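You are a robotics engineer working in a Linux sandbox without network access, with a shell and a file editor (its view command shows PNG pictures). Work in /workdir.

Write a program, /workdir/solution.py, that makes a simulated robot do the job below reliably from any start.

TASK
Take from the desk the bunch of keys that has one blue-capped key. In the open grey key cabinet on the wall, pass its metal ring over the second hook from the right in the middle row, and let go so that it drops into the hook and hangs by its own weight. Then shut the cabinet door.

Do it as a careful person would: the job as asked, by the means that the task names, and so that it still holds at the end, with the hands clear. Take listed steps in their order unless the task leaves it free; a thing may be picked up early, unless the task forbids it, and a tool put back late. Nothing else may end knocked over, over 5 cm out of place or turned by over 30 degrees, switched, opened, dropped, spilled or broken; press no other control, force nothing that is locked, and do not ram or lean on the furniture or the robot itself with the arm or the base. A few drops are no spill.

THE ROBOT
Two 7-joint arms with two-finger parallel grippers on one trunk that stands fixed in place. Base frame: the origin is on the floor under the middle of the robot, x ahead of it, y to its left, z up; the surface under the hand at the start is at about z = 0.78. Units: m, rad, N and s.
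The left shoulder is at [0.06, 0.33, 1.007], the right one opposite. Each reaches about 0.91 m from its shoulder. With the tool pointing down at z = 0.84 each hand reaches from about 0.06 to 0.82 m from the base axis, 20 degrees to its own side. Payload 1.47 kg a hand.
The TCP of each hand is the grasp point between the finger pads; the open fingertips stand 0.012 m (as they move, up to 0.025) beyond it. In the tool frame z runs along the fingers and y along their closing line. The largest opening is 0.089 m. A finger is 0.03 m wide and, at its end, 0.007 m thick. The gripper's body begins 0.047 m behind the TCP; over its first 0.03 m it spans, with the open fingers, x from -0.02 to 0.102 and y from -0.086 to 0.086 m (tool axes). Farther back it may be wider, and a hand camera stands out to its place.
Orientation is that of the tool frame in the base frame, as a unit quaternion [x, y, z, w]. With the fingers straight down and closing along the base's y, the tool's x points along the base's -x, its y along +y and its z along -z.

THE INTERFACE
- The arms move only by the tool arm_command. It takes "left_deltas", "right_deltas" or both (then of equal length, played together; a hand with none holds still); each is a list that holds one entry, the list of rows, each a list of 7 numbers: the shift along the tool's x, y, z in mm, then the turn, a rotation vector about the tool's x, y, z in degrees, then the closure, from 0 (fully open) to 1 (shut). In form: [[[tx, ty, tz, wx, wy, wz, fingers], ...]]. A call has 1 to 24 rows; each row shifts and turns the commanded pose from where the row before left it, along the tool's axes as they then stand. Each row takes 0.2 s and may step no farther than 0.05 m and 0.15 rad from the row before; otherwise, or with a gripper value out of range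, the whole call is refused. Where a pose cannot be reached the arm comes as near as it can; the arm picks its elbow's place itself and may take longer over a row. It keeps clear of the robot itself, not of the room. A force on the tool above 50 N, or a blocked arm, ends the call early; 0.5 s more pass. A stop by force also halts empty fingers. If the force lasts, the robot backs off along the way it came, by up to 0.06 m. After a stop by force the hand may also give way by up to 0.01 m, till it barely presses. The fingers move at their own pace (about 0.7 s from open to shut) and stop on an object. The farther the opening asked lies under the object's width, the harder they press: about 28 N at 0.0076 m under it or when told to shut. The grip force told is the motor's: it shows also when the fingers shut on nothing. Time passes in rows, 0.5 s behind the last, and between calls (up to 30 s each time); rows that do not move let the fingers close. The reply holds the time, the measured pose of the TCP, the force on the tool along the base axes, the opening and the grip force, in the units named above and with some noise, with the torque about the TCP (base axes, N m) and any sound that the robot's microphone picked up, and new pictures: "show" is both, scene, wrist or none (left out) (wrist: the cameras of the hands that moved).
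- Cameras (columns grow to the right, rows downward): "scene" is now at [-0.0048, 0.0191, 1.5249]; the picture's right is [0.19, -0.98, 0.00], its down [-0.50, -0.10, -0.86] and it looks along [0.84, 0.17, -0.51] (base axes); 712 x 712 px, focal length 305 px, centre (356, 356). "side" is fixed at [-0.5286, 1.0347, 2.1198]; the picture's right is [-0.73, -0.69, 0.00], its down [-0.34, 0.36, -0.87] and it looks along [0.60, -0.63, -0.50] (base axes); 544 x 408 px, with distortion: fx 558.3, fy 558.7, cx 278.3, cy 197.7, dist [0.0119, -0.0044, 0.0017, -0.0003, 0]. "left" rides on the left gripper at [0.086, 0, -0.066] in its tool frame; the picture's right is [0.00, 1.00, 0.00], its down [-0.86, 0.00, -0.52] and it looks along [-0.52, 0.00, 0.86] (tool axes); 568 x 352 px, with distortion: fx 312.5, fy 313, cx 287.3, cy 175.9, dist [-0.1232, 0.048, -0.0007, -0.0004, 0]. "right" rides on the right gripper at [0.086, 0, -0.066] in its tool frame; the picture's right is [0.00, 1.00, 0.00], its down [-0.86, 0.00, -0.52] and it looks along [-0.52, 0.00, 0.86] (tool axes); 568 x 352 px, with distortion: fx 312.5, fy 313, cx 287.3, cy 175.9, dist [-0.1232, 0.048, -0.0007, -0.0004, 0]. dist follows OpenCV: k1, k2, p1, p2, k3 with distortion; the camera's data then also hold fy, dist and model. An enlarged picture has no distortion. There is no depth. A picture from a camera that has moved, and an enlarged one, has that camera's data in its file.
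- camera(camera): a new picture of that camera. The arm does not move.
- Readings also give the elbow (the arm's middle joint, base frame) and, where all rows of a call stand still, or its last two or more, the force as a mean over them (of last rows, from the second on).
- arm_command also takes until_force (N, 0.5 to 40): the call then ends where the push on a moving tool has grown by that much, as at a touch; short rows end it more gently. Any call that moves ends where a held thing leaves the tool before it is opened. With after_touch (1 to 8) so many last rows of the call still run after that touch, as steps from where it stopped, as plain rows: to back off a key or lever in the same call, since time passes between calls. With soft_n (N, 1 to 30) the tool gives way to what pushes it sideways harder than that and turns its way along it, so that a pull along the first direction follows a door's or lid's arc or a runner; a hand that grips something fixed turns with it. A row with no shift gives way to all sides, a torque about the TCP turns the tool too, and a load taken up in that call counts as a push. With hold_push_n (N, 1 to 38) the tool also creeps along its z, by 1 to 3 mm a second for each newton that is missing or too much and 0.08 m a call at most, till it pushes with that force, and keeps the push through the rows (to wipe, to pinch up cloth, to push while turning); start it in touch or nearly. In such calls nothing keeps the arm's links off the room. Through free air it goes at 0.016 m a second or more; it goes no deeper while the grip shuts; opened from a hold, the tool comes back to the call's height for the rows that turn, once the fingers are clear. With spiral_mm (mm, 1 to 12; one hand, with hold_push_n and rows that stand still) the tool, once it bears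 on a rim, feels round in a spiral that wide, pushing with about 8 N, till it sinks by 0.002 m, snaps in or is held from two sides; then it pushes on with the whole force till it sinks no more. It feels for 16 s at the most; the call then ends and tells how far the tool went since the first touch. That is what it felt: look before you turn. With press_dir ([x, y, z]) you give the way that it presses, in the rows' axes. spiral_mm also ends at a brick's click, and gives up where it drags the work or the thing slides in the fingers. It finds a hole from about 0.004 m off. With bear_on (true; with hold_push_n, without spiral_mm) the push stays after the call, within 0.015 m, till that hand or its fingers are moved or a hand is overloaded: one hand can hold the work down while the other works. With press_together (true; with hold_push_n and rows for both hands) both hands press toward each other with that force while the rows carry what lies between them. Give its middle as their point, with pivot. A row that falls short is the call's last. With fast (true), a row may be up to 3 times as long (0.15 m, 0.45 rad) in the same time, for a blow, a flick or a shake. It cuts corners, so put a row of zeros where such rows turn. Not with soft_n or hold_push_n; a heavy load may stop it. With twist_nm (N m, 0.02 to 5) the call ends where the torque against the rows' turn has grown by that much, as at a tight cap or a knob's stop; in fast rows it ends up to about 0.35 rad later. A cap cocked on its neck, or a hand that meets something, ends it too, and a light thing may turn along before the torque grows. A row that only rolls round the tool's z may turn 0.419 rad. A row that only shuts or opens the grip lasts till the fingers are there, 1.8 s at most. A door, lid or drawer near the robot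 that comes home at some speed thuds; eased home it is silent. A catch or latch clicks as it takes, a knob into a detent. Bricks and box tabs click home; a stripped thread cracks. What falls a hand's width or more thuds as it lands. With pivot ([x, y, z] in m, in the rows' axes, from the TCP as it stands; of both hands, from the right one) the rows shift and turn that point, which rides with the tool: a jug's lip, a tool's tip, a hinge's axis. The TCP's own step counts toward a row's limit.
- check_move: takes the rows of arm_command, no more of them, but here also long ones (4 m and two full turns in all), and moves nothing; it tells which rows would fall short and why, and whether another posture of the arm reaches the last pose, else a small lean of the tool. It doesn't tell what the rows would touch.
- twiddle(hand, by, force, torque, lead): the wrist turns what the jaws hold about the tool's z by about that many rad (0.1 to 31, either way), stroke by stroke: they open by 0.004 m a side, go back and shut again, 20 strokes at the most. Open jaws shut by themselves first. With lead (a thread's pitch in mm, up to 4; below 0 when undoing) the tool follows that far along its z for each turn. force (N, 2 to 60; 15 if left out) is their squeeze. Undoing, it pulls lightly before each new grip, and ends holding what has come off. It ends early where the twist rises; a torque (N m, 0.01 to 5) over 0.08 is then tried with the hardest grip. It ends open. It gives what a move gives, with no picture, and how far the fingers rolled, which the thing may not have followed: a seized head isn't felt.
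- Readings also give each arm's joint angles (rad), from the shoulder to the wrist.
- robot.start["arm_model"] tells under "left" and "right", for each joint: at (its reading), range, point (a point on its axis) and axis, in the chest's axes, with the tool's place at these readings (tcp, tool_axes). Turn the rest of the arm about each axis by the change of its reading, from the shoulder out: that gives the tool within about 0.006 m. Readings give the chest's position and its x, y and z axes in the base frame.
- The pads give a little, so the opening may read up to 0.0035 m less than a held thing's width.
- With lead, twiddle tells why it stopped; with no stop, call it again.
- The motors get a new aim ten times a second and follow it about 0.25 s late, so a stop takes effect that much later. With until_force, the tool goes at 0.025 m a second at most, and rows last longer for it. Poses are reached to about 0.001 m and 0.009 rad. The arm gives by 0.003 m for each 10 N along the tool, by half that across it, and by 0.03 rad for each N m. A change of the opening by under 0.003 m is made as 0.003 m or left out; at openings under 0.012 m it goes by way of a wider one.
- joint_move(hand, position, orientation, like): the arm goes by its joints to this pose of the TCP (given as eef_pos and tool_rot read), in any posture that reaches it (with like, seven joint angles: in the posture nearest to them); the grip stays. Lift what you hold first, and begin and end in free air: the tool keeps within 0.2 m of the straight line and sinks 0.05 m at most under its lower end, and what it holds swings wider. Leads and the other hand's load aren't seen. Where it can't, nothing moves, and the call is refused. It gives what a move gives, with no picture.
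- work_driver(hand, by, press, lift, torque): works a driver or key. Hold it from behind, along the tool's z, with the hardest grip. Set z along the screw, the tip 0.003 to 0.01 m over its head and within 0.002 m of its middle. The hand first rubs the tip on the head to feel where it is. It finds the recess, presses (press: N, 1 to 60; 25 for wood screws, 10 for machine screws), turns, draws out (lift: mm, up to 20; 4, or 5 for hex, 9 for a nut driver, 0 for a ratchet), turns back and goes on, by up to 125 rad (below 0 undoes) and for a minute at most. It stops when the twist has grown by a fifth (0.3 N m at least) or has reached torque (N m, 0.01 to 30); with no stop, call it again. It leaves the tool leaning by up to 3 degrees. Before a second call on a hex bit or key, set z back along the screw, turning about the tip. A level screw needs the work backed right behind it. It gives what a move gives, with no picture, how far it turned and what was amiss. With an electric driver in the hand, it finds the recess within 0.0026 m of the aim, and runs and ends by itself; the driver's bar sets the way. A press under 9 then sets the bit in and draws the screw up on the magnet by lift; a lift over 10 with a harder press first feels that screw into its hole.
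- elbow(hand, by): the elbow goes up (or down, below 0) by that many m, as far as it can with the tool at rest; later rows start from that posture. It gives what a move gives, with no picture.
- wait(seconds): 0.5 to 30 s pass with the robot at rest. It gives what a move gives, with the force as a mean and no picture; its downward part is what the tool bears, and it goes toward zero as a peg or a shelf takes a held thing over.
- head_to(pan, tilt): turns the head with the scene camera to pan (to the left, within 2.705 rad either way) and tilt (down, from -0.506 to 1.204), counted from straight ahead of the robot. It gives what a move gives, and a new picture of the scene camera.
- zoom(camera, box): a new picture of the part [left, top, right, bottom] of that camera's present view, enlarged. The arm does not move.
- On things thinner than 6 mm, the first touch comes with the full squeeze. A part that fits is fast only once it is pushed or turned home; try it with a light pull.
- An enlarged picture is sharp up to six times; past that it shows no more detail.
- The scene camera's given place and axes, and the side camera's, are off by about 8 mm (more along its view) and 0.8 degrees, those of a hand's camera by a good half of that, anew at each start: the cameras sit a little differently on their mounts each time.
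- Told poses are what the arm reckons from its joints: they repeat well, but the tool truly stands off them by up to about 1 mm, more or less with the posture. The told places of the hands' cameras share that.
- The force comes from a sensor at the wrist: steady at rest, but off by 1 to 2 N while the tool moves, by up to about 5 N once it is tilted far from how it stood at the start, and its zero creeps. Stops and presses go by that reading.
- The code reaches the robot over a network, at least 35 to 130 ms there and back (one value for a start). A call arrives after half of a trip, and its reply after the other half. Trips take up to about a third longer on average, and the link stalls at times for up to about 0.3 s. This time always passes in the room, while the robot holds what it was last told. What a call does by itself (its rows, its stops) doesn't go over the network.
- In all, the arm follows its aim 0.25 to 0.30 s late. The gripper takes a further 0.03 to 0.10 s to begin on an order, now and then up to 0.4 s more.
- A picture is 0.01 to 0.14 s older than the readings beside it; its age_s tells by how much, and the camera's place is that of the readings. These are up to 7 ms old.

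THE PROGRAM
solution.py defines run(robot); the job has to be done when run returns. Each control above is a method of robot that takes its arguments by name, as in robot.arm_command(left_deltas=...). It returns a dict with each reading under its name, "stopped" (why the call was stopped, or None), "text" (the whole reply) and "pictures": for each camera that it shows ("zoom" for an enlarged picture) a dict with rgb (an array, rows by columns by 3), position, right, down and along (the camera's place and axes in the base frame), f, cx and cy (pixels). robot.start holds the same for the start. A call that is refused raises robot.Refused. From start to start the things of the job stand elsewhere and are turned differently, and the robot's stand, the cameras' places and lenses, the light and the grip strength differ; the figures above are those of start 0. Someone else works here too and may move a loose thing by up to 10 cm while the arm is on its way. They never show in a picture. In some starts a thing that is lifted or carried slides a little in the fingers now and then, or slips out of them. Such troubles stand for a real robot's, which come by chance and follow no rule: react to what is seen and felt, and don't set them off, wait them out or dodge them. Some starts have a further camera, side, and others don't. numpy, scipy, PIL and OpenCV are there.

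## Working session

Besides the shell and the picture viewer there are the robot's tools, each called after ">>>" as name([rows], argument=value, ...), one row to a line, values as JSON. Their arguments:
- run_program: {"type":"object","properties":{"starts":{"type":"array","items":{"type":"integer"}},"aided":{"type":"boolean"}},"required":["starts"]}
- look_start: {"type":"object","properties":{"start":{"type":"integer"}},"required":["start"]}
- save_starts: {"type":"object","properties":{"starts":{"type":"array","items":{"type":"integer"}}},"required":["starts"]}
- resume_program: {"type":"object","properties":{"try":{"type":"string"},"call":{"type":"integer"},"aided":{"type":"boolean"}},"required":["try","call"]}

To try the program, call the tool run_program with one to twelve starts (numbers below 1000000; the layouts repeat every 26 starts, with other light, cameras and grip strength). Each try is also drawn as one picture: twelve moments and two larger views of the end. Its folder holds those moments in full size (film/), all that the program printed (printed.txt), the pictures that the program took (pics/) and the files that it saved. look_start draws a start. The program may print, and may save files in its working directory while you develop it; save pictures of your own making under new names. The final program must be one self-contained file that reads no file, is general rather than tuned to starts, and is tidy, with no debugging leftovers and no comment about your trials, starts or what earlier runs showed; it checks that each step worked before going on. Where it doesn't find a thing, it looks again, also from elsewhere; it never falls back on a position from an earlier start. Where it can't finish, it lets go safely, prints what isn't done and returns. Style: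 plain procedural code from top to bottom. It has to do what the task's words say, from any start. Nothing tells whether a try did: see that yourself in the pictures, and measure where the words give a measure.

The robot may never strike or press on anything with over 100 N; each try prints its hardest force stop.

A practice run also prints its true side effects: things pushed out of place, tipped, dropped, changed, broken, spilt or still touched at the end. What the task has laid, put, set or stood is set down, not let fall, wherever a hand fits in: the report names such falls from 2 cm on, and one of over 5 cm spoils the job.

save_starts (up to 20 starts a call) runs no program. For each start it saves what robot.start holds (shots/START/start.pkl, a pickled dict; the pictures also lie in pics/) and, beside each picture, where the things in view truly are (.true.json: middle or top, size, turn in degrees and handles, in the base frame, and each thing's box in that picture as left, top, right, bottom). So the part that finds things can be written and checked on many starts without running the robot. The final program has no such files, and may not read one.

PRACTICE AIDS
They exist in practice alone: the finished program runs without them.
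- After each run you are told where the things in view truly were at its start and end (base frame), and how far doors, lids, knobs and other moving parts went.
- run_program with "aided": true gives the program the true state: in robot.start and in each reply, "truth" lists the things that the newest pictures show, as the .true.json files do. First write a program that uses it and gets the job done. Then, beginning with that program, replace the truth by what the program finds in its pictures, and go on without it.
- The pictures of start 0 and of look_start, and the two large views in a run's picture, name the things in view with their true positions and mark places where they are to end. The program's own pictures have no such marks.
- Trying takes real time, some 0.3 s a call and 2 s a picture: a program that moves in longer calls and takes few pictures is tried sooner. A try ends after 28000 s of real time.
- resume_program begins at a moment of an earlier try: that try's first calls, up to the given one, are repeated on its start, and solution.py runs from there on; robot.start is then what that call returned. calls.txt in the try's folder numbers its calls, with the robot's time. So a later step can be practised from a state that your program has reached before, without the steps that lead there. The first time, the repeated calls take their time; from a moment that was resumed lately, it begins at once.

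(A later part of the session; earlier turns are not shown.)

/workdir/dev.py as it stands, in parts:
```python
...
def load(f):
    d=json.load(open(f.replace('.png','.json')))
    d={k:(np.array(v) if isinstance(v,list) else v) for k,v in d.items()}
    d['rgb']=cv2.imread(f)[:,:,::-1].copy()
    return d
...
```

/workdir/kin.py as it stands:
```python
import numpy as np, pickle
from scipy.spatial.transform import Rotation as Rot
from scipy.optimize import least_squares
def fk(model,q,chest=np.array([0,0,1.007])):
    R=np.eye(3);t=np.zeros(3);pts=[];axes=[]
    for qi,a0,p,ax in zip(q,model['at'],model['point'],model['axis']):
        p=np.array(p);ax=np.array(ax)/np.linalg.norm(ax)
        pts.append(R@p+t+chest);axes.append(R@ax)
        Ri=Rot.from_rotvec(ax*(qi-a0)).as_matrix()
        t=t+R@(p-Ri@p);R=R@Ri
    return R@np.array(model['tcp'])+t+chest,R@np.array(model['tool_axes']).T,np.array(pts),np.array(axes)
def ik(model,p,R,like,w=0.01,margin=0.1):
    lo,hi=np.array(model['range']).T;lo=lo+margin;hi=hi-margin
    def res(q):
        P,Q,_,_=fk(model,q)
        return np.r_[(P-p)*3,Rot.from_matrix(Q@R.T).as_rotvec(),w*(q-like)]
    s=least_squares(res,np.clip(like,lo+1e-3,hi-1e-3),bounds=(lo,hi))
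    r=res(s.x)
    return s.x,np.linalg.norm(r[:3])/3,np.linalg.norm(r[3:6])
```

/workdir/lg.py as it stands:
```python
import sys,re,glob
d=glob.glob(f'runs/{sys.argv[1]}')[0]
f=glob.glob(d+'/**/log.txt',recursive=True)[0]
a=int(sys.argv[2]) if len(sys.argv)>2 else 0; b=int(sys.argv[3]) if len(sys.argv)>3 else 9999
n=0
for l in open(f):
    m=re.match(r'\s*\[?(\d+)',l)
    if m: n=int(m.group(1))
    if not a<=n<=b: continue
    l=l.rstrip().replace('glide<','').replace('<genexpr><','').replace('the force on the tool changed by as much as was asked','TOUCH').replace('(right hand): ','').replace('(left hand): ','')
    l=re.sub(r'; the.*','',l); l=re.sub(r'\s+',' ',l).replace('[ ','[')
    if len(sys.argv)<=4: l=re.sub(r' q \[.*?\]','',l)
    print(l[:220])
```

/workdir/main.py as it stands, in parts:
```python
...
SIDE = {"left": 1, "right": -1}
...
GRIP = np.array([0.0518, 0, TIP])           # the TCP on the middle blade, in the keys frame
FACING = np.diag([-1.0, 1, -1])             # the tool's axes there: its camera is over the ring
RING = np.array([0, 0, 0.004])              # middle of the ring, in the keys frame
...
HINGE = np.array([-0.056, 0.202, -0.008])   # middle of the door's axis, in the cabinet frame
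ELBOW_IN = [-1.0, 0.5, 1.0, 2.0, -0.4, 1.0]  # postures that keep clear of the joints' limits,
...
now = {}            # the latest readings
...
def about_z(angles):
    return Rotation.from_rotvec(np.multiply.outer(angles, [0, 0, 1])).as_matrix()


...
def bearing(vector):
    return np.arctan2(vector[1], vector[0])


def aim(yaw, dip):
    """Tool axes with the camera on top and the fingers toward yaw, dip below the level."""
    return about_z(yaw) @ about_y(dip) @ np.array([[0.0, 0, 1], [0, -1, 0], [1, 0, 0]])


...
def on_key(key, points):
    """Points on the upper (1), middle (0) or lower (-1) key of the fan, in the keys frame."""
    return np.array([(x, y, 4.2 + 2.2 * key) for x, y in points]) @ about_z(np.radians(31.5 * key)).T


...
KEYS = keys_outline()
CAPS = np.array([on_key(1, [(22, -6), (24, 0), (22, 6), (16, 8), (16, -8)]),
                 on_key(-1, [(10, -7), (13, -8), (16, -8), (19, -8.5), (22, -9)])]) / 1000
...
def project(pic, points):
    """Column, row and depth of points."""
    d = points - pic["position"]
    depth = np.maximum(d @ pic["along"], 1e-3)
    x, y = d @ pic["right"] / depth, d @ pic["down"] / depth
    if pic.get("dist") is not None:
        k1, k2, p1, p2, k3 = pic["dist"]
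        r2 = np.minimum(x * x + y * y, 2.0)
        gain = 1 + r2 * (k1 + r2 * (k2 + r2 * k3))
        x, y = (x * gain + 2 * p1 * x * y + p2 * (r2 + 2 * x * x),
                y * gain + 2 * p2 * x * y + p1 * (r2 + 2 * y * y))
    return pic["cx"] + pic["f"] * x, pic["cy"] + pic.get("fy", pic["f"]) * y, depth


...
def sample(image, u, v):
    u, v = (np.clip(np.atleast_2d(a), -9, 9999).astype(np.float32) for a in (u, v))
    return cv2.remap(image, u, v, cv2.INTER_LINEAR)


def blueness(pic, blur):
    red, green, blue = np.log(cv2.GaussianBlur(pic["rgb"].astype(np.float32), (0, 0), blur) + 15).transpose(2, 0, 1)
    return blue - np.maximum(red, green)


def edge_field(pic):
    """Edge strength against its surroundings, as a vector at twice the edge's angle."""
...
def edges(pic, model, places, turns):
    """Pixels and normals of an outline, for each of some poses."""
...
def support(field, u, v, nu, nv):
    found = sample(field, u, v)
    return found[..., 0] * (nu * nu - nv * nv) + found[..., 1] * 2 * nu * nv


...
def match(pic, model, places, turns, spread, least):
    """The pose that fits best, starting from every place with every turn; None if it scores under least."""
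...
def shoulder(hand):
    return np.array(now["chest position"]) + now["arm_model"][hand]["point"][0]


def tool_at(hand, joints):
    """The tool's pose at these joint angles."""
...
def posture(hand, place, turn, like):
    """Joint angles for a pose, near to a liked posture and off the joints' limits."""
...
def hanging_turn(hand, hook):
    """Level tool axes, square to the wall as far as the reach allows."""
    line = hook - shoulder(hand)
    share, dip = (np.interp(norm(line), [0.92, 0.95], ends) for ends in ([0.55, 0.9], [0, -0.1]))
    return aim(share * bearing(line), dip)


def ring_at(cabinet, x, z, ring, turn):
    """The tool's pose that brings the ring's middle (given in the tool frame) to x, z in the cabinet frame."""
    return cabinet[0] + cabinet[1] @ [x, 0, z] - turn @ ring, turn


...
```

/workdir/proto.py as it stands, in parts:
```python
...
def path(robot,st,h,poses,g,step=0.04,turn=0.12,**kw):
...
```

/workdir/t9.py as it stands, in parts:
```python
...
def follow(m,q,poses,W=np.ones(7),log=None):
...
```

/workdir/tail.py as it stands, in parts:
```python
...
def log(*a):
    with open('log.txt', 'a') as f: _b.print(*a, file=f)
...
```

```bash
cd /workdir && cat > t15.py <<'EOF'
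import re,glob,json,numpy as np,os
from main import *
from dev import load
np.set_printoptions(precision=2,suppress=True,linewidth=200)
# pair KEYS log lines with pictures, and print colours
SIL=np.vstack([on_key(k,[(36,-2),(42,-2),(48,-2)]) for k in (1,-1)])/1000
for d in sorted(glob.glob('runs/010_*')):
    pics=[f for f in sorted(glob.glob(d+'/pics/*.png')) if not os.path.basename(f).startswith('000')]
    cal=np.array([float(x) for x in re.search(r'array\(\[(.*?)\]',open(d+'/printed.txt').read()).group(1).split(',')])/1000
    out=[]
    for l in open(d+'/log.txt'):
        m=re.match(r'\s*\[(\d+)\] KEYS ([\d.]+)/\S+ \S+ \[(.*?)\] rot \[(.*?)\]',l)
        if m and ('ERR' in l or 'inhand' in l): out.append((int(m.group(1)),np.array(m.group(3).split(),float)/1000,Rotation.from_rotvec(np.radians(np.array(m.group(4).split(),float))).as_matrix()))
    rows=[]
    for f in pics:
        if 'scene' in f: continue
        p=load(f); fld=edge_field(p)
        if 'zoom' not in f:
            x=p['right']; T=np.column_stack([-0.856*p['down']-0.517*p['along'],p['right'],-0.517*p['down']+0.856*p['along']]); p['position']=p['position']-T@cal
        sc=[support(fld,*edges(p,KEYS,o[1],o[2])).mean() for o in out]; i=int(np.argmax(sc))
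        if sc[i]<0.4: continue
        _,pl,tu=out[i]; b=blueness(p,0.6)
        img=np.log(cv2.GaussianBlur(p['rgb'].astype(np.float32),(0,0),0.6)+15); br=img[...,2]-img[...,0]
        uv=project(p,pl+CAPS@tu.T)[:2]; c=np.median(sample(b,*uv),axis=1); c2=np.median(sample(br,*uv),axis=1)
        rows.append([c.max(),c.min(),np.ptp(c),c2.max(),c2.min(),np.ptp(c2),c.argmax()])
    rows=np.array(rows); print(d,len(rows),'min',rows.min(0),'max',rows.max(0))
EOF
python3 t15.py
```

```text
runs/010_start10 10 min [ 0.31 -0.15  0.38  0.46 -0.15  0.53  1.  ] max [ 0.41 -0.07  0.56  0.66 -0.07  0.8   1.  ]
runs/010_start11 10 min [ 0.34 -0.14  0.37  0.56 -0.14  0.56  1.  ] max [ 0.45 -0.02  0.53  0.77  0.    0.81  1.  ]
runs/010_start12 12 min [ 0.17 -0.12  0.24  0.22 -0.12  0.29  1.  ] max [ 0.43 -0.04  0.55  0.69 -0.04  0.81  1.  ]
runs/010_start3 8 min [ 0.42 -0.07  0.43  0.68 -0.07  0.71  1.  ] max [ 0.45 -0.01  0.53  0.74 -0.01  0.81  1.  ]
runs/010_start4 19 min [ 0.2  -0.12  0.26  0.28 -0.12  0.35  1.  ] max [ 0.42 -0.04  0.54  0.69 -0.04  0.8   1.  ]
runs/010_start5 8 min [ 0.4  -0.04  0.38  0.6  -0.04  0.59  1.  ] max [0.49 0.02 0.53 0.78 0.02 0.81 1.  ]
runs/010_start6 32 min [ 0.07 -0.25  0.25  0.07 -0.25  0.25  1.  ] max [ 0.37 -0.16  0.56  0.56 -0.16  0.74  1.  ]
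runs/010_start7 12 min [ 0.28 -0.19  0.44  0.4  -0.19  0.55  1.  ] max [ 0.41 -0.1   0.58  0.64 -0.1   0.81  1.  ]
runs/010_start8 37 min [ 0.34 -0.05  0.34  0.55 -0.05  0.52  1.  ] max [0.45 0.01 0.49 0.76 0.05 0.8  1.  ]
runs/010_start9 12 min [ 0.32 -0.08  0.29  0.52 -0.08  0.43  1.  ] max [0.47 0.02 0.49 0.81 0.09 0.78 1.  ]
```

```bash
cd /workdir && cat > t14.py <<'EOF'
import main as M, pickle, numpy as np, sys
from main import *
from kin import fk
from t9 import follow
np.set_printoptions(precision=2,suppress=True,linewidth=220)
s=pickle.load(open('shots/1/start.pkl','rb')); now.update(s)
for h in SIDE: print(h,np.array(now['arm_model'][h]['axis'][6])@np.array(now['arm_model'][h]['tool_axes'][2]))
def tilt_way(place,turn,goal,heading,q7,dip=0.0):
    z=np.array([np.cos(heading)*np.cos(dip),np.sin(heading)*np.cos(dip),-np.sin(dip)])
    ax=np.cross(turn[:,2],z); ax=ax/norm(ax)*np.arccos(turn[:,2]@z)
    roll=np.clip(q7,-1.2,1.2)-q7
    return [(place+[0,0,0.01],turn)]+[(place+[0,0,0.01]+(goal-place)*t,Rotation.from_rotvec(ax*t).as_matrix()@turn@about_z(roll*t)) for t in (0.33,0.67,1)]
def door_gap(H,pts):
    hinge=H+HINGE; R=about_z(-np.radians(105)); p=(pts-hinge)@R
    d=np.stack([np.maximum(abs(p[...,0]-0.009)-0.009,0),np.maximum(abs(p[...,1]+0.15)-0.15,0),np.maximum(abs(p[...,2])-0.18,0)],-1)
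    return norm(d,axis=-1)
def body(m,q):
    P,Q,pts,ax=fk(m,q)
    chain=[pts[3],pts[5],P-0.247*Q[:,2],P-0.1*Q[:,2]]
    arm=np.vstack([np.linspace(a,b,5) for a,b in zip(chain,chain[1:])])
    grip=P+np.array([[x,y,z] for x in(-0.03,0.11) for y in (-0.086,0.086) for z in (-0.047,-0.1)]+[[0.065,0,0.025],[0,0,0.025]])@Q.T
    return P,Q,arm,grip
if __name__=='__main__':
  for hand,H in (('right',(0.766,-0.153)),('right',(0.766,-0.003)),('right',(0.816,0.047)),('right',(0.866,-0.103)),('left',(0.866,0.047)),('left',(0.816,0.1))):
    m=now['arm_model'][hand]; H=np.array([*H,1.388]); lo,hi=np.array(m['range']).T
    T=hanging_turn(hand,H); sv=ring_at((H,np.eye(3)),-0.15,0.05,FACING@(RING-GRIP),T); qs=posture(hand,*sv,ELBOW_IN)
    print(hand,H,'survey q',qs)
    for psi in (70,80,90):
        res=[]
        for dx,y in ((-0.5,-0.22),(-0.5,0.08),(-0.36,-0.22),(-0.36,0.08),(-0.44,-0.05)):
            for az in range(-180,180,60):
                p=np.array([H[0]+dx,y,0.805]); R=aim(np.radians(az),np.pi/2)
                q=posture(hand,p+[0,0,.11],R,ELBOW_IN); q=follow(m,q,[(p,R)]); log=[]
                goal=np.array([H[0]-0.42,0.03*-SIDE[hand],0.99])
                q1=follow(m,q,tilt_way(p,R,goal,-SIDE[hand]*np.radians(psi),q[6]),log=log); log=np.array(log)
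                mar=np.minimum(log-lo,hi-log).min(0); pts=np.array([fk(m,x)[2] for x in log])
                B=[body(m,q1+(qs-q1)*t) for t in np.linspace(0,1,12)]
                res.append(np.r_[mar,pts[:,3,2].min(),pts[:,5,2].min(),min(body(m,x)[3][:8,2].min() for x in log),
                  min(b[1][2,2] for b in B),min(door_gap(H,b[2]).min()-0.05 for b in B),min(door_gap(H,b[3]).min() for b in B),min(H[0]-0.037-b[3][:,0].max() for b in B),min(b[3][:,2].min() for b in B),-abs(q1-qs).max()])
        res=np.array(res); print('  ',psi,'mar',res[:,:7].min(0),'elbow/wrist/grip z',res[:,7:10].min(0),'| up,door arm,door grip,front,z,-dq',res[:,10:].min(0),'med up',np.median(res[:,10]).round(2),'q',q1)
EOF
python3 t14.py
```

```text
left -1.00000877
right 1.00000146
right [ 0.77 -0.15  1.39] survey q [-0.51 -0.41  0.62  2.04 -0.39 -0.16  0.62]
   70 mar [ 1.46  1.08  1.13  0.09  0.52  0.36 -0.98] elbow/wrist/grip z [1.18 0.93 0.84] | up,door arm,door grip,front,z,-dq [-0.73  0.15  0.06  0.07  0.86 -4.65] med up -0.7 q [ 0.35 -0.34  0.32  2.84  2.5   1.11 -3.53]
   80 mar [ 1.5   0.72  1.29  0.11  0.82  0.67 -0.76] elbow/wrist/grip z [1.06 0.93 0.84] | up,door arm,door grip,front,z,-dq [-0.78  0.17  0.09  0.03  0.83 -4.43] med up -0.75 q [ 0.3  -0.24  0.23  2.78  2.2   1.23 -3.28]
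   90 mar [ 1.55  0.45  1.32  0.11  1.09  1.48 -0.55] elbow/wrist/grip z [0.98 0.94 0.84] | up,door arm,door grip,front,z,-dq [-0.83  0.2   0.12  0.01  0.79 -4.22] med up -0.8 q [ 0.19 -0.13  0.24  2.68  1.95  1.36 -3.06]
right [ 0.77 -0.    1.39] survey q [-0.41 -0.15  0.84  1.66 -1.41  0.19  1.52]
   70 mar [ 1.46  1.08  1.13  0.09  0.52  0.36 -0.98] elbow/wrist/grip z [1.18 0.93 0.84] | up,door arm,door grip,front,z,-dq [-0.87  0.18  0.11  0.08  0.86 -5.55] med up -0.85 q [ 0.35 -0.34  0.32  2.84  2.5   1.11 -3.53]
   80 mar [ 1.5   0.72  1.29  0.11  0.82  0.67 -0.76] elbow/wrist/grip z [1.06 0.93 0.84] | up,door arm,door grip,front,z,-dq [-0.92  0.2   0.12  0.05  0.85 -5.33] med up -0.9 q [ 0.3  -0.24  0.23  2.78  2.2   1.23 -3.28]
   90 mar [ 1.55  0.45  1.32  0.11  1.09  1.48 -0.55] elbow/wrist/grip z [0.98 0.94 0.84] | up,door arm,door grip,front,z,-dq [-0.95  0.21  0.14  0.01  0.81 -5.13] med up -0.94 q [ 0.19 -0.13  0.24  2.68  1.95  1.36 -3.06]
right [0.82 0.05 1.39] survey q [-0.21  0.23  0.93  1.39 -1.71  0.41  1.51]
   70 mar [ 1.58  0.13  1.36  0.25  0.4   0.46 -0.5 ] elbow/wrist/grip z [0.9  0.93 0.84] | up,door arm,door grip,front,z,-dq [-0.92  0.19  0.11  0.03  0.79 -5.07] med up -0.92 q [ 0.01 -0.21  0.55  2.71  2.4   1.17 -3.53]
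   80 mar [ 1.62  0.58  1.39  0.25  0.92  0.88 -0.26] elbow/wrist/grip z [1.03 0.93 0.84] | up,door arm,door grip,front,z,-dq [-0.94  0.21  0.12  0.06  0.85 -4.83] med up -0.94 q [-0.1  -0.11  0.55  2.63  2.12  1.28 -3.3 ]
   90 mar [ 1.67  0.29  1.41  0.25  1.18  1.6  -0.08] elbow/wrist/grip z [0.94 0.95 0.84] | up,door arm,door grip,front,z,-dq [-0.97  0.21  0.13  0.02  0.81 -4.62] med up -0.95 q [-0.25  0.01  0.62  2.52  1.87  1.36 -3.09]
right [ 0.87 -0.1   1.39] survey q [-0.57  0.13  0.94  1.47 -1.57  0.21  1.46]
   70 mar [1.51 0.09 1.28 0.4  0.61 0.58 0.01] elbow/wrist/grip z [0.89 0.93 0.84] | up,door arm,door grip,front,z,-dq [-0.86  0.15  0.09  0.04  0.83 -4.27] med up -0.43 q [-0.88  1.42  1.43  2.66 -0.36 -0.58 -2.08]
   80 mar [1.54 0.44 1.29 0.42 1.02 1.14 0.01] elbow/wrist/grip z [1.   0.92 0.84] | up,door arm,door grip,front,z,-dq [-0.9   0.19  0.1   0.05  0.85 -4.15] med up -0.54 q [-0.99  1.57  1.52  2.6  -0.15 -0.22 -2.16]
   90 mar [1.58 0.21 1.3  0.42 1.25 1.75 0.01] elbow/wrist/grip z [0.92 0.95 0.84] | up,door arm,door grip,front,z,-dq [-0.93  0.2   0.11  0.03  0.83 -4.15] med up -0.63 q [-1.01  1.56  1.57  2.48  0.1   0.1  -2.19]
left [0.87 0.05 1.39] survey q [-0.45  0.27  0.99  1.37 -1.82  0.27  1.58]
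   70 mar [ 1.52  0.36  1.45  0.49  0.17  0.28 -2.72] elbow/wrist/grip z [0.97 0.92 0.84] | up,door arm,door grip,front,z,-dq [-0.9   0.01  0.07  0.07  0.82 -7.36] med up -0.41 q [-0.97  1.7   1.52  2.28 -2.89  0.11 -3.35]
   80 mar [ 1.59  0.44  1.4   0.56  0.91  0.7  -2.47] elbow/wrist/grip z [0.99 0.92 0.84] | up,door arm,door grip,front,z,-dq [-0.96  0.01  0.05  0.05  0.83 -7.1 ] med up -0.52 q [-0.91  1.6   1.38  2.23 -2.15 -0.15 -3.93]
   90 mar [ 1.66  0.02  1.42  0.61  1.16  1.61 -2.23] elbow/wrist/grip z [0.87 0.94 0.84] | up,door arm,door grip,front,z,-dq [-0.98  0.01  0.03  0.04  0.78 -6.87] med up -0.61 q [-1.02  2.04  1.51  2.37 -1.2   0.38 -4.9 ]
left [0.82 0.1  1.39] survey q [-1.05 -0.32  1.16  1.8  -0.51 -0.13  0.8 ]
   70 mar [ 1.87  0.3   1.26  0.35 -0.11  0.16 -2.83] elbow/wrist/grip z [0.95 0.92 0.84] | up,door arm,door grip,front,z,-dq [-0.71  0.02  0.    0.04  0.83 -6.68] med up -0.24 q [-1.03  1.58  1.55  2.45 -3.17  0.2  -2.93]
   80 mar [ 1.88  0.32  1.29  0.41  0.46  0.5  -2.57] elbow/wrist/grip z [0.95 0.92 0.84] | up,door arm,door grip,front,z,-dq [-0.76  0.01  0.    0.03  0.84 -6.42] med up -0.44 q [-0.98  1.67  1.44  2.34 -2.59 -0.04 -3.47]
   90 mar [ 1.9   0.01  1.34  0.48  1.18  1.51 -2.33] elbow/wrist/grip z [0.87 0.94 0.84] | up,door arm,door grip,front,z,-dq [-0.8  -0.    0.    0.02  0.8  -6.18] med up -0.55 q [-1.07  1.9   1.4   2.52 -1.26  0.21 -4.78]
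```

```bash
cd /workdir && cat > t16.py <<'EOF'
from t14 import *
def carry_way(hand,place,turn,q7,H,sv,P):
    model=now['arm_model'][hand]
    roll=q7*(np.array(model['axis'][6])@model['tool_axes'][2])
    yaw0=bearing((turn@about_z(-roll))@[1,0,1])
    stage=np.array([H[0]-P['dx'],-SIDE[hand]*P['y'],P['z']]); yaw1=bearing(stage-shoulder(hand))*P['k']
    lift=place+[0,0,0.01]; way=[(lift,turn)]
    for t in (0.25,0.5,0.75,1):
        way.append((lift+(stage-lift)*t,aim(yaw0+(yaw1-yaw0)*t,np.pi/2+(P['dip']-np.pi/2)*t)@about_z(roll)))
    n1=len(way); yaw2=bearing(sv[1][:,2])
    for t,r,d in ((0.25,0.65,-0.05),(0.5,0.3,-0.2),(0.75,0,-0.2)):
        way.append((stage+(sv[0]-stage)*t,aim(yaw1+(yaw2-yaw1)*t,d)@about_z(roll*r)))
    return way[:n1],way[n1:]+[sv]
if __name__=='__main__':
  for hand,H in (('right',(0.766,-0.153)),('right',(0.766,-0.003)),('right',(0.816,0.047)),('right',(0.866,-0.103)),('left',(0.866,0.047)),('left',(0.816,0.1))):
    m=now['arm_model'][hand]; H=np.array([*H,1.388]); lo,hi=np.array(m['range']).T
    T=hanging_turn(hand,H); ring=FACING@(RING-GRIP); sv=ring_at((H,np.eye(3)),-0.15,0.05,ring,T); fin=ring_at((H,np.eye(3)),0,-0.01,ring,T)
    print(hand,H)
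    starts=[]
    for dx,y in ((-0.5,-0.22),(-0.5,0.08),(-0.36,-0.22),(-0.36,0.08),(-0.44,-0.05),(-0.2,-0.02)):
        for az in range(-180,180,120):
            p=np.array([H[0]+dx,y,0.805]); R=aim(np.radians(az),np.pi/2)
            q=posture(hand,p+[0,0,.11],R,ELBOW_IN); starts.append((p,R,follow(m,q,[(p,R)])))
    for P in eval(sys.argv[1]):
        res=[]
        for p,R,q in starts:
            w1,w2=carry_way(hand,p,R,q[6],H,sv,P); l1=[];l2=[]
            q1=follow(m,q,w1,log=l1); q2=follow(m,q1,w2+[fin],log=l2); l1=np.array(l1); l2=np.array(l2); log=np.vstack([l1,l2])
            mar=np.minimum(log-lo,hi-log).min(0); pts=np.array([fk(m,x)[2] for x in log[::3]]); B=[body(m,x) for x in l2[::4]]
            res.append(np.r_[mar,pts[:,3,2].min(),pts[:,5,2].min(),norm(pts[:,3,:2],axis=1).min(),min(door_gap(H,b[2]).min()-0.05 for b in B),min(door_gap(H,b[3]).min() for b in B),-abs(np.diff(log,axis=0)).max()])
        res=np.array(res); print('  ',list(P.values()),'mar',res[:,:7].min(0),'elbow/wrist z, r',res[:,7:10].min(0),'| door arm,grip,-step',res[:,10:].min(0),'bad',(res[:,:7].min(1)<0.05).sum(),'q',q1.round(1),q2.round(1))
EOF
python3 t16.py "[dict(dx=0.4,y=y,z=z,k=k,dip=dip) for y,z,k,dip in ((0.06,1.0,1,0.25),(0.1,1.02,1,0.25),(0.06,1.0,0.8,0.25),(0.06,1.0,1.2,0.25))]"
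```

```text
left -1.00000877
right 1.00000146
right [ 0.77 -0.15  1.39]
   [0.4, 0.06, 1.0, 1, 0.25] mar [ 0.65  0.11  0.32  0.09 -1.    0.33 -1.11] elbow/wrist z, r [0.93 0.99 0.05] | door arm,grip,-step [ 0.15  0.07 -1.39] bad 3 q [-0.3  0.2  1.3  2.8  0.1 -1.1 -0.4] [-2.  -0.3  2.1  1.7 -0.2 -0.3  0.5]
   [0.4, 0.1, 1.02, 1, 0.25] mar [ 0.69  0.18  0.46  0.11 -0.98  0.39 -1.13] elbow/wrist z, r [0.95 1.01 0.05] | door arm,grip,-step [ 0.13  0.04 -0.56] bad 3 q [-0.2  0.2  1.3  2.7  0.1 -0.9 -0.3] [-2.1 -0.3  2.1  1.7 -0.1 -0.3  0.4]
   [0.4, 0.06, 1.0, 0.8, 0.25] mar [ 0.55  0.32  0.18  0.09 -0.89  0.14 -0.95] elbow/wrist z, r [1.   0.99 0.04] | door arm,grip,-step [ 0.15  0.06 -0.51] bad 4 q [ 0.   0.2  1.1  2.7  0.5 -1.1 -0.4] [-2.1 -0.3  2.2  1.7  0.1 -0.3  0.2]
   [0.4, 0.06, 1.0, 1.2, 0.25] mar [ 0.26 -0.12  0.43  0.08 -1.9   0.38 -1.86] elbow/wrist z, r [0.86 0.99 0.09] | door arm,grip,-step [ 0.15  0.07 -0.48] bad 5 q [-0.5  0.3  1.3  2.8 -0.3 -1.  -0.3] [-2.  -0.3  2.   1.7 -0.3 -0.3  0.6]
right [ 0.77 -0.    1.39]
   [0.4, 0.06, 1.0, 1, 0.25] mar [ 0.41  0.19 -0.66  0.09 -1.81  0.31 -1.71] elbow/wrist z, r [0.95 0.99 0.05] | door arm,grip,-step [ 0.17  0.12 -1.39] bad 6 q [-0.3  0.2  1.3  2.8  0.1 -1.1 -0.4] [ 0.3  0.8  0.9  0.7  1.4 -0.7 -2. ]
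   [0.4, 0.1, 1.02, 1, 0.25] mar [ 0.43  0.27 -0.5   0.11 -1.82  0.37 -1.71] elbow/wrist z, r [0.97 1.01 0.05] | door arm,grip,-step [ 0.17  0.12 -0.56] bad 4 q [-0.2  0.2  1.3  2.7  0.1 -0.9 -0.3] [ 0.3  0.7  0.8  0.7  1.4 -0.7 -2. ]
   [0.4, 0.06, 1.0, 0.8, 0.25] mar [ 0.46  0.33 -0.46  0.09 -1.97  0.15 -1.77] elbow/wrist z, r [1.   0.99 0.04] | door arm,grip,-step [ 0.17  0.12 -0.51] bad 7 q [ 0.   0.2  1.1  2.7  0.5 -1.1 -0.4] [ 0.4  0.7  0.8  0.7  1.4 -0.7 -2. ]
   [0.4, 0.06, 1.0, 1.2, 0.25] mar [-0.42 -0.07  0.51  0.08 -1.78  0.41 -1.86] elbow/wrist z, r [0.87 0.99 0.08] | door arm,grip,-step [ 0.17  0.12 -0.48] bad 8 q [-0.5  0.3  1.3  2.8 -0.3 -1.  -0.3] [-2.  -0.6  2.2  1.4  0.4 -0.2  0. ]
right [0.82 0.05 1.39]
   [0.4, 0.06, 1.0, 1, 0.25] mar [-102.94  -22.19  -49.48  -54.09  -41.83  -21.8   -61.42] elbow/wrist z, r [0.71 0.37 0.09] | door arm,grip,-step [   0.18    0.12 -105.97] bad 18 q [ 0.3  0.2  0.5  2.7  0.  -1.  -0.3] [-50.6  15.1  52.5  -4.1  41.5  11.9 -45. ]
   [0.4, 0.1, 1.02, 1, 0.25] mar [ -79.84  -43.39  -85.6  -102.71  -40.46  -51.33  -36.31] elbow/wrist z, r [0.74 0.44 0.06] | door arm,grip,-step [   0.12    0.07 -114.89] bad 18 q [ 0.5  0.2  0.4  2.6  0.  -0.9 -0.3] [ -2.5  18.    2.9 -43.7  -3.5  -0.5 -27.7]
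   [0.4, 0.06, 1.0, 0.8, 0.25] mar [-28.31 -25.24 -48.38 -16.99 -32.92 -24.13 -21.64] elbow/wrist z, r [0.72 0.47 0.04] | door arm,grip,-step [  0.18   0.12 -34.59] bad 12 q [ 1.8  0.2 -0.9  2.7  0.3 -1.  -0.1] [ 0.9  0.9 -0.9  0.8  0.9  0.1 -0.2]
   [0.4, 0.06, 1.0, 1.2, 0.25] mar [-20.17 -18.25 -34.28 -26.85 -66.48 -16.42 -54.11] elbow/wrist z, r [0.72 0.61 0.07] | door arm,grip,-step [  0.14   0.08 -52.51] bad 16 q [-0.2  0.2  0.9  2.7 -0.3 -1.  -0.3] [-14.8  -5.1  37.3  22.9 -67.   18.8  56.4]
right [ 0.87 -0.1   1.39]
   [0.4, 0.06, 1.0, 1, 0.25] mar [-38.85 -19.38 -23.77  -7.54 -37.97 -15.3  -25.9 ] elbow/wrist z, r [0.74 0.57 0.07] | door arm,grip,-step [  0.16   0.09 -42.88] bad 17 q [ 1.   0.2 -0.3  2.6 -0.  -1.  -0.2] [ 0.1  4.1  4.1 -3.3 -5.8  0.4  0.6]
   [0.4, 0.1, 1.02, 1, 0.25] mar [-93.43 -27.72 -63.29 -40.44 -86.24 -34.59 -82.71] elbow/wrist z, r [0.72 0.86 0.11] | door arm,grip,-step [  0.15   0.07 -92.65] bad 16 q [ 1.2  0.2 -0.4  2.5 -0.1 -0.9 -0.2] [ 0.7  0.8 -0.8  0.9  0.9  0.  -0.4]
   [0.4, 0.06, 1.0, 0.8, 0.25] mar [-18.45 -24.86 -15.99 -47.86 -15.    -9.84 -13.73] elbow/wrist z, r [0.73 0.56 0.14] | door arm,grip,-step [  0.11   0.05 -30.8 ] bad 11 q [-0.2 -0.1  1.   2.4 -2.8  0.5  2.7] [-0.1  0.8  0.7  0.8 -1.7  0.3  1.2]
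   [0.4, 0.06, 1.0, 1.2, 0.25] mar [-49.01 -27.08 -42.57 -67.15 -13.21 -27.8   -8.14] elbow/wrist z, r [0.74 0.45 0.09] | door arm,grip,-step [  0.02   0.   -40.78] bad 13 q [ 0.2  0.2  0.4  2.6 -0.3 -0.9 -0.3] [-1.3 -0.2  1.   2.2 -1.8 -0.3  1.8]
left [0.87 0.05 1.39]
   [0.4, 0.06, 1.0, 1, 0.25] mar [ -9.27 -11.75 -44.51 -36.59  -2.46  -2.97 -10.21] elbow/wrist z, r [0.78 0.51 0.14] | door arm,grip,-step [  0.04   0.01 -36.63] bad 7 q [ 1.3  0.2 -0.5  2.6 -0.1 -1.   2. ] [ 0.5  0.8 -0.4  0.8  0.  -0.1  0.3]
   [0.4, 0.1, 1.02, 1, 0.25] mar [-11.23  -8.13  -7.79  -8.73 -18.25  -4.1  -13.68] elbow/wrist z, r [0.79 0.66 0.2 ] | door arm,grip,-step [ -0.01   0.   -11.91] bad 9 q [ 1.4  0.3 -0.6  2.5 -0.1 -0.9  2. ] [ 0.5  0.8 -0.4  0.8 -0.1 -0.1  0.4]
   [0.4, 0.06, 1.0, 0.8, 0.25] mar [ -48.96  -82.22  -96.71 -137.24  -40.6   -58.69 -170.  ] elbow/wrist z, r [0.75 0.53 0.07] | door arm,grip,-step [   0.04    0.01 -144.07] bad 8 q [-0.  -0.1  0.8  2.4 -2.8  0.5  4.7] [ 0.   0.9  0.8  0.6 -1.7  0.3  1. ]
   [0.4, 0.06, 1.0, 1.2, 0.25] mar [-48.53 -19.85 -39.02 -83.63 -45.08 -20.54 -97.81] elbow/wrist z, r [0.72 0.75 0.1 ] | door arm,grip,-step [  -0.02    0.01 -116.41] bad 13 q [ 0.4  0.2  0.3  2.5 -0.3 -1.   1.9] [ 0.7  1.  -0.8  0.6  1.1  0.1 -0.4]
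left [0.82 0.1  1.39]
   [0.4, 0.06, 1.0, 1, 0.25] mar [ 0.71  1.02  0.52  0.25  0.84  0.36 -0.01] elbow/wrist z, r [1.12 0.99 0.19] | door arm,grip,-step [ 0.12  0.08 -0.78] bad 1 q [ 0.6  0.1  0.3  2.7  0.  -1.   1.9] [ 0.3  0.8  0.8  0.5  1.7 -0.6 -2.4]
   [0.4, 0.1, 1.02, 1, 0.25] mar [0.74 1.02 0.52 0.23 0.86 0.39 0.02] elbow/wrist z, r [1.12 1.01 0.21] | door arm,grip,-step [ 0.12  0.08 -0.72] bad 1 q [ 0.7  0.1  0.2  2.6  0.  -0.9  1.9] [ 0.3  0.8  0.7  0.5  1.7 -0.6 -2.3]
   [0.4, 0.06, 1.0, 0.8, 0.25] mar [ 0.15  1.02 -0.86  0.29  0.09  0.41 -2.24] elbow/wrist z, r [1.12 0.99 0.1 ] | door arm,grip,-step [ 0.06  0.06 -0.78] bad 8 q [ 2.2  0.4 -1.3  2.7  0.2 -0.9  2.3] [ 0.7  0.5 -0.7  1.3 -0.8 -0.2  1.1]
   [0.4, 0.06, 1.0, 1.2, 0.25] mar [ 0.22  0.91 -0.6   0.19 -1.8   0.37 -2.17] elbow/wrist z, r [1.12 0.99 0.2 ] | door arm,grip,-step [ 0.06  0.07 -0.78] bad 4 q [-0.1  0.2  0.8  2.7 -0.3 -1.   1.9] [ 0.3  0.8  0.8  0.4  1.6 -0.6 -2.3]
```

```bash
cd /workdir && for s in 009_start0 010_start3 010_start4 010_start5 010_start7 010_start9 010_start10 010_start11; do echo $s; python3 lg.py $s 0 999 q | grep " hang [rl]" | grep -v "left the" | sed 's/F \[[^]]*\] //; s/w 0.*q/q/' | sed -n '1p;$p'; done; python3 - <<'EOF'
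import pickle,numpy as np
s=pickle.load(open('/workdir/shots/0/start.pkl','rb'))
for h in ('left','right'): print(np.round(s['arm_model'][h]['axis'],2).tolist(), s['arm_model'][h]['at'])
EOF
```

```text
009_start0
010_start3
 20 39.8 hang r [0.6615, -0.0094, 1.4048] q [-1.5 -0.4 1.7 1.6 -0.2 -0.1 0.6]
 26 48.8 hang r [0.7941, -0.0081, 1.3357] q [-2.4 -0.7 2.5 1.1 -0.1 -0.1 0.5]
010_start4
 69 112.9 hang r [0.6042, -0.0042, 1.3901] q [-1. -0.5 1.3 1.8 0.2 -0.1 0.3]
 75 121.6 hang r [0.7408, -0.0076, 1.3353] q [-2. -0.5 2.2 1.4 0.1 -0.2 0.4]
010_start5
 28 54.1 hang r [0.6522, 0.0401, 1.3912] q [-0.3 0.3 1. 1.4 -1.8 0.4 1.5]
 34 64.5 hang r [0.7947, 0.0417, 1.334] q [0.1 0.9 0.9 0.7 -1.9 0.4 1.2]
010_start7
 39 66.4 hang r [0.6454, -0.107, 1.3837] q [-1. -0.3 1.2 1.8 0. -0.2 0.3]
 45 75.5 hang r [0.7904, -0.1048, 1.3396] q [-2.4 -0.5 2.4 1.3 -0.1 -0.2 0.4]
010_start9
 39 67.6 hang r [0.5889, -0.0435, 1.3811] q [-0.8 -0.5 1.1 1.9 0.1 -0.1 0.3]
 45 76.5 hang r [0.736, -0.0574, 1.3403] q [-2. -0.4 2.1 1.5 -0. -0.2 0.4]
010_start10
 28 45.1 hang r [0.591, -0.1568, 1.3959] q [-0.5 -0.4 0.7 2. 0.4 -0.1 -0.1]
 34 54.4 hang r [0.7425, -0.1547, 1.3354] q [-2.1 -0.3 2.2 1.7 0. -0.3 0.2]
010_start11
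 26 47.7 hang r [0.6083, -0.1478, 1.3727] q [-0.6 -0.4 0.9 2. 0.3 -0.2 -0. ]
 32 57.0 hang r [0.7425, -0.1558, 1.336] q [-2.1 -0.3 2.2 1.7 0. -0.3 0.2]
[[0.0, 0.0, -1.0], [1.0, 0.05, 0.0], [0.04, -0.78, -0.62], [0.82, 0.38, -0.42], [-0.57, 0.59, -0.58], [0.72, 0.69, -0.0], [0.0, 0.0, 1.0]] [1.51896, -0.89692, -0.57055, 1.69524, -0.54018, 2.18323, -2.3356]
[[0.0, 0.0, 1.0], [-0.87, 0.49, 0.0], [-0.32, -0.56, 0.76], [-0.58, 0.75, 0.31], [0.79, 0.43, 0.44], [-0.48, 0.88, -0.0], [0.0, -0.0, -1.0]] [1.05366, -0.70092, -0.49707, 1.73049, -0.34976, 2.02458, -2.63946]Traceback (most recent call last):
  File "/workdir/lg.py", line 3, in <module>
    f=glob.glob(d+'/**/log.txt',recursive=True)[0]
      ~~~~~~~~~~~~~~~~~~~~~~~~~~~~~~~~~~~~~~~~~^^^
IndexError: list index out of range
```

```bash
cd /workdir && cat > t16.py <<'EOF'
from t14 import *
LEVEL=[-1.5,-0.4,1.3,1.8,0,-0.2]
def level_way(hand,first,place,P):
    low, high = np.array(now["arm_model"][hand]["range"]).T + [[0.2], [-0.2]]
    def misfit(joints):
        got_place, got_turn = tool_at(hand, joints)
        return np.r_[P['w'] * (got_place - place), got_turn[2, 2] + P['dip'], 0.03 * (joints - first)*P['W']]
    last = least_squares(misfit, np.clip(first - [0,0,0,0,0,1.5,0],low+0.01,high-0.01), bounds=(low,high)).x
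    way=[tool_at(hand, first + (last - first) * part) for part in np.linspace(0, 1, 6)]
    return [(p+[0,0,0.012],R) for p,R in way],last
if __name__=='__main__':
  for hand,H in (('right',(0.766,-0.153)),('right',(0.766,-0.003)),('right',(0.816,0.047)),('right',(0.866,-0.103)),('left',(0.866,0.047)),('left',(0.816,0.1))):
    m=now['arm_model'][hand]; H=np.array([*H,1.388]); lo,hi=np.array(m['range']).T
    T=hanging_turn(hand,H); ring=FACING@(RING-GRIP); sv=ring_at((H,np.eye(3)),-0.15,0.05,ring,T); fin=ring_at((H,np.eye(3)),0,-0.01,ring,T)
    qs=posture(hand,*sv,LEVEL); print(hand,H,'survey',qs,'end',follow(m,qs,[fin]))
    starts=[]
    for dx,y in ((-0.5,-0.22),(-0.5,0.08),(-0.36,-0.22),(-0.36,0.08),(-0.44,-0.05),(-0.2,-0.02)):
        for az in range(-180,180,120):
            p=np.array([H[0]+dx,y,0.805]); R=aim(np.radians(az),np.pi/2)
            q=posture(hand,p+[0,0,.11],R,ELBOW_IN); starts.append((p,R,follow(m,q,[(p,R)])))
    for P in eval(sys.argv[1]):
        res=[]
        for p,R,q in starts:
            w1,last=level_way(hand,q,np.array([H[0]-P['dx'],-SIDE[hand]*P['y'],P['z']]),P); l1=[]
            q1=follow(m,q,w1,log=l1); l1=np.array(l1)
            mar=np.minimum(l1-lo,hi-l1).min(0); A=[body(m,x) for x in l1[::2]]; B=[body(m,q1+(qs-q1)*t) for t in np.linspace(0,1,12)]
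            at30=[a[0] for a in A if a[1][2,2]>-0.5][0]
            rows=sum(int(max(norm(b[0]-a[0])/0.04,Rotation.from_matrix(a[1].T@b[1]).magnitude()/0.14))+1 for a,b in zip(w1,w1[1:]))
            res.append(np.r_[mar,min(a[3][:8,2].min() for a in A),min(a[3][8:,2].min() for a in A[5:]),min(norm(a[2][0,:2]) for a in A),-abs(q1-last).max(),
                 min(b[1][2,2] for b in B),min(door_gap(H,b[2]).min()-0.05 for b in B),min(door_gap(H,b[3]).min() for b in B),min(H[0]-0.037-b[3][:,0].max() for b in B),at30-H*[1,0,0],rows,min(a[0][0] for a in A)-min(p[0],H[0]-P['dx'])])
        res=np.array(res); print('  mar',res[:,:7].min(0),'grip z,tip z,elbow r,dev',res[:,7:11].min(0),'| up,door arm,grip,front',res[:,11:15].min(0),'at30',res[:15,15:18].min(0),res[:15,15:18].max(0),'rows',res[:,18].max(),res[:,19].min().round(3),'q',q1.round(1))
EOF
python3 t16.py "[dict(dx=0.41,y=y,z=z,dip=dip,w=3,W=np.array(W)) for y,z,dip,W in ((0.06,0.98,0.25,[1,1,1,1,3,1,3]),(0.06,0.96,0.25,[1,1,1,1,1,1,3]))]"
```

```text
left -1.00000877
right 1.00000146
right [ 0.77 -0.15  1.39] survey [-0.52 -0.41  0.72  2.05  0.15 -0.16  0.12] end [-2.07 -0.31  2.16  1.68 -0.06 -0.29  0.32]
  mar [ 1.69  0.56  1.4   0.11  0.06  0.53 -0.46] grip z,tip z,elbow r,dev [ 0.74  0.72  0.29 -2.97] | up,door arm,grip,front [-0.8   0.1   0.02 -0.  ] at30 [-0.44  0.02  0.91] [-0.37  0.09  0.95] rows 15.0 -0.051 q [-0.7  1.3  1.6  2.1  0.   1.  -0.5]
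  mar [1.69 0.51 1.4  0.11 2.06 0.51 0.08] grip z,tip z,elbow r,dev [ 0.79  0.75  0.29 -0.78] | up,door arm,grip,front [-0.83  0.11  0.03 -0.  ] at30 [-0.43  0.02  0.91] [-0.39  0.08  0.93] rows 15.0 -0.012 q [-0.4  1.1  1.3  1.7  0.2  1.5 -0.1]
right [ 0.77 -0.    1.39] survey [-0.96 -0.48  1.24  1.82 -0.01 -0.08  0.47] end [-2.01 -0.54  2.16  1.41 -0.08 -0.17  0.52]
  mar [ 1.69  0.56  1.4   0.11  0.06  0.53 -0.46] grip z,tip z,elbow r,dev [ 0.74  0.72  0.29 -2.97] | up,door arm,grip,front [-0.73  0.21  0.13  0.  ] at30 [-0.44  0.02  0.91] [-0.37  0.09  0.95] rows 15.0 -0.051 q [-0.7  1.3  1.6  2.1  0.   1.  -0.5]
  mar [1.69 0.51 1.4  0.11 2.06 0.51 0.08] grip z,tip z,elbow r,dev [ 0.79  0.75  0.29 -0.78] | up,door arm,grip,front [-0.78  0.21  0.12  0.  ] at30 [-0.43  0.02  0.91] [-0.39  0.08  0.93] rows 15.0 -0.012 q [-0.4  1.1  1.3  1.7  0.2  1.5 -0.1]
right [0.82 0.05 1.39] survey [-1.46 -0.48  1.72  1.56 -0.01 -0.09  0.48] end [-2.36 -0.79  2.48  0.91  0.01 -0.03  0.44]
  mar [1.88 0.64 1.45 0.25 2.2  0.61 0.14] grip z,tip z,elbow r,dev [ 0.74  0.72  0.29 -0.64] | up,door arm,grip,front [-0.6   0.21  0.16  0.03] at30 [-0.46  0.02  0.91] [-0.39  0.09  0.95] rows 15.0 -0.052 q [-0.6  1.3  1.5  1.8  0.1  1.2 -0.6]
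  mar [1.88 0.58 1.52 0.25 2.2  0.54 0.07] grip z,tip z,elbow r,dev [ 0.79  0.76  0.27 -1.05] | up,door arm,grip,front [-0.65  0.21  0.16  0.03] at30 [-0.45  0.02  0.91] [-0.39  0.08  0.94] rows 15.0 -0.012 q [-0.3  1.2  1.3  1.5  0.2  1.5 -0.2]
right [ 0.87 -0.1   1.39] survey [-1.56 -0.32  1.7   1.66 -0.02 -0.13  0.34] end [-2.6  -0.7   2.64  1.   -0.01 -0.07  0.32]
  mar [ 1.59  0.5   1.3   0.41 -0.18  1.51 -0.76] grip z,tip z,elbow r,dev [ 0.75  0.73  0.29 -3.04] | up,door arm,grip,front [-0.57  0.16  0.08  0.06] at30 [-0.46  0.02  0.91] [-0.4   0.1   0.97] rows 14.0 -0.052 q [-0.4  1.3  1.4  1.4  0.1  1.5 -0.6]
  mar [1.59 0.46 1.3  0.41 1.97 0.71 0.56] grip z,tip z,elbow r,dev [ 0.79  0.77  0.29 -0.83] | up,door arm,grip,front [-0.59  0.15  0.06  0.05] at30 [-0.45  0.02  0.91] [-0.4   0.08  0.96] rows 15.0 -0.024 q [-0.2  1.2  1.2  1.2  0.2  1.7 -0.3]
left [0.87 0.05 1.39] survey [-1.76 -0.35  1.94  1.58 -0.11 -0.2   0.43] end [-2.68 -0.82  2.79  0.79 -0.17 -0.06  0.42]
  mar [2.19 0.73 1.49 0.56 2.39 0.67 0.37] grip z,tip z,elbow r,dev [ 0.76  0.74  0.28 -0.67] | up,door arm,grip,front [-0.53 -0.04  0.    0.06] at30 [-0.47 -0.14  0.91] [-0.36 -0.06  0.95] rows 16.0 -0.053 q [-0.2  1.3  1.3  1.1  0.1  1.7  1.5]
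  mar [2.3  0.79 1.68 0.57 1.78 0.92 0.28] grip z,tip z,elbow r,dev [ 0.79  0.77  0.28 -0.56] | up,door arm,grip,front [-0.57 -0.04  0.    0.05] at30 [-0.44 -0.11  0.92] [-0.31 -0.06  0.92] rows 16.0 -0.023 q [-0.1  1.3  1.2  1.   0.2  1.8  1.8]
left [0.82 0.1  1.39] survey [-1.05 -0.35  1.24  1.83  0.01 -0.14  0.32] end [-2.36 -0.51  2.43  1.35 -0.1  -0.19  0.42]
  mar [ 2.14  0.79  1.42  0.49  1.48  0.49 -0.81] grip z,tip z,elbow r,dev [ 0.74  0.73  0.3  -0.73] | up,door arm,grip,front [-0.7   0.04  0.01  0.02] at30 [-0.46 -0.14  0.91] [-0.37 -0.06  0.95] rows 14.0 -0.053 q [-0.5  1.3  1.4  1.6  0.1  1.4  1.6]
  mar [ 2.4   0.87  1.54  0.45  2.12  0.65 -0.28] grip z,tip z,elbow r,dev [ 0.79  0.77  0.3  -0.82] | up,door arm,grip,front [-0.74  0.05  0.02  0.02] at30 [-0.44 -0.1   0.91] [-0.41 -0.05  0.93] rows 15.0 -0.02 q [-0.2  1.2  1.2  1.4  0.2  1.7  1.9]
```

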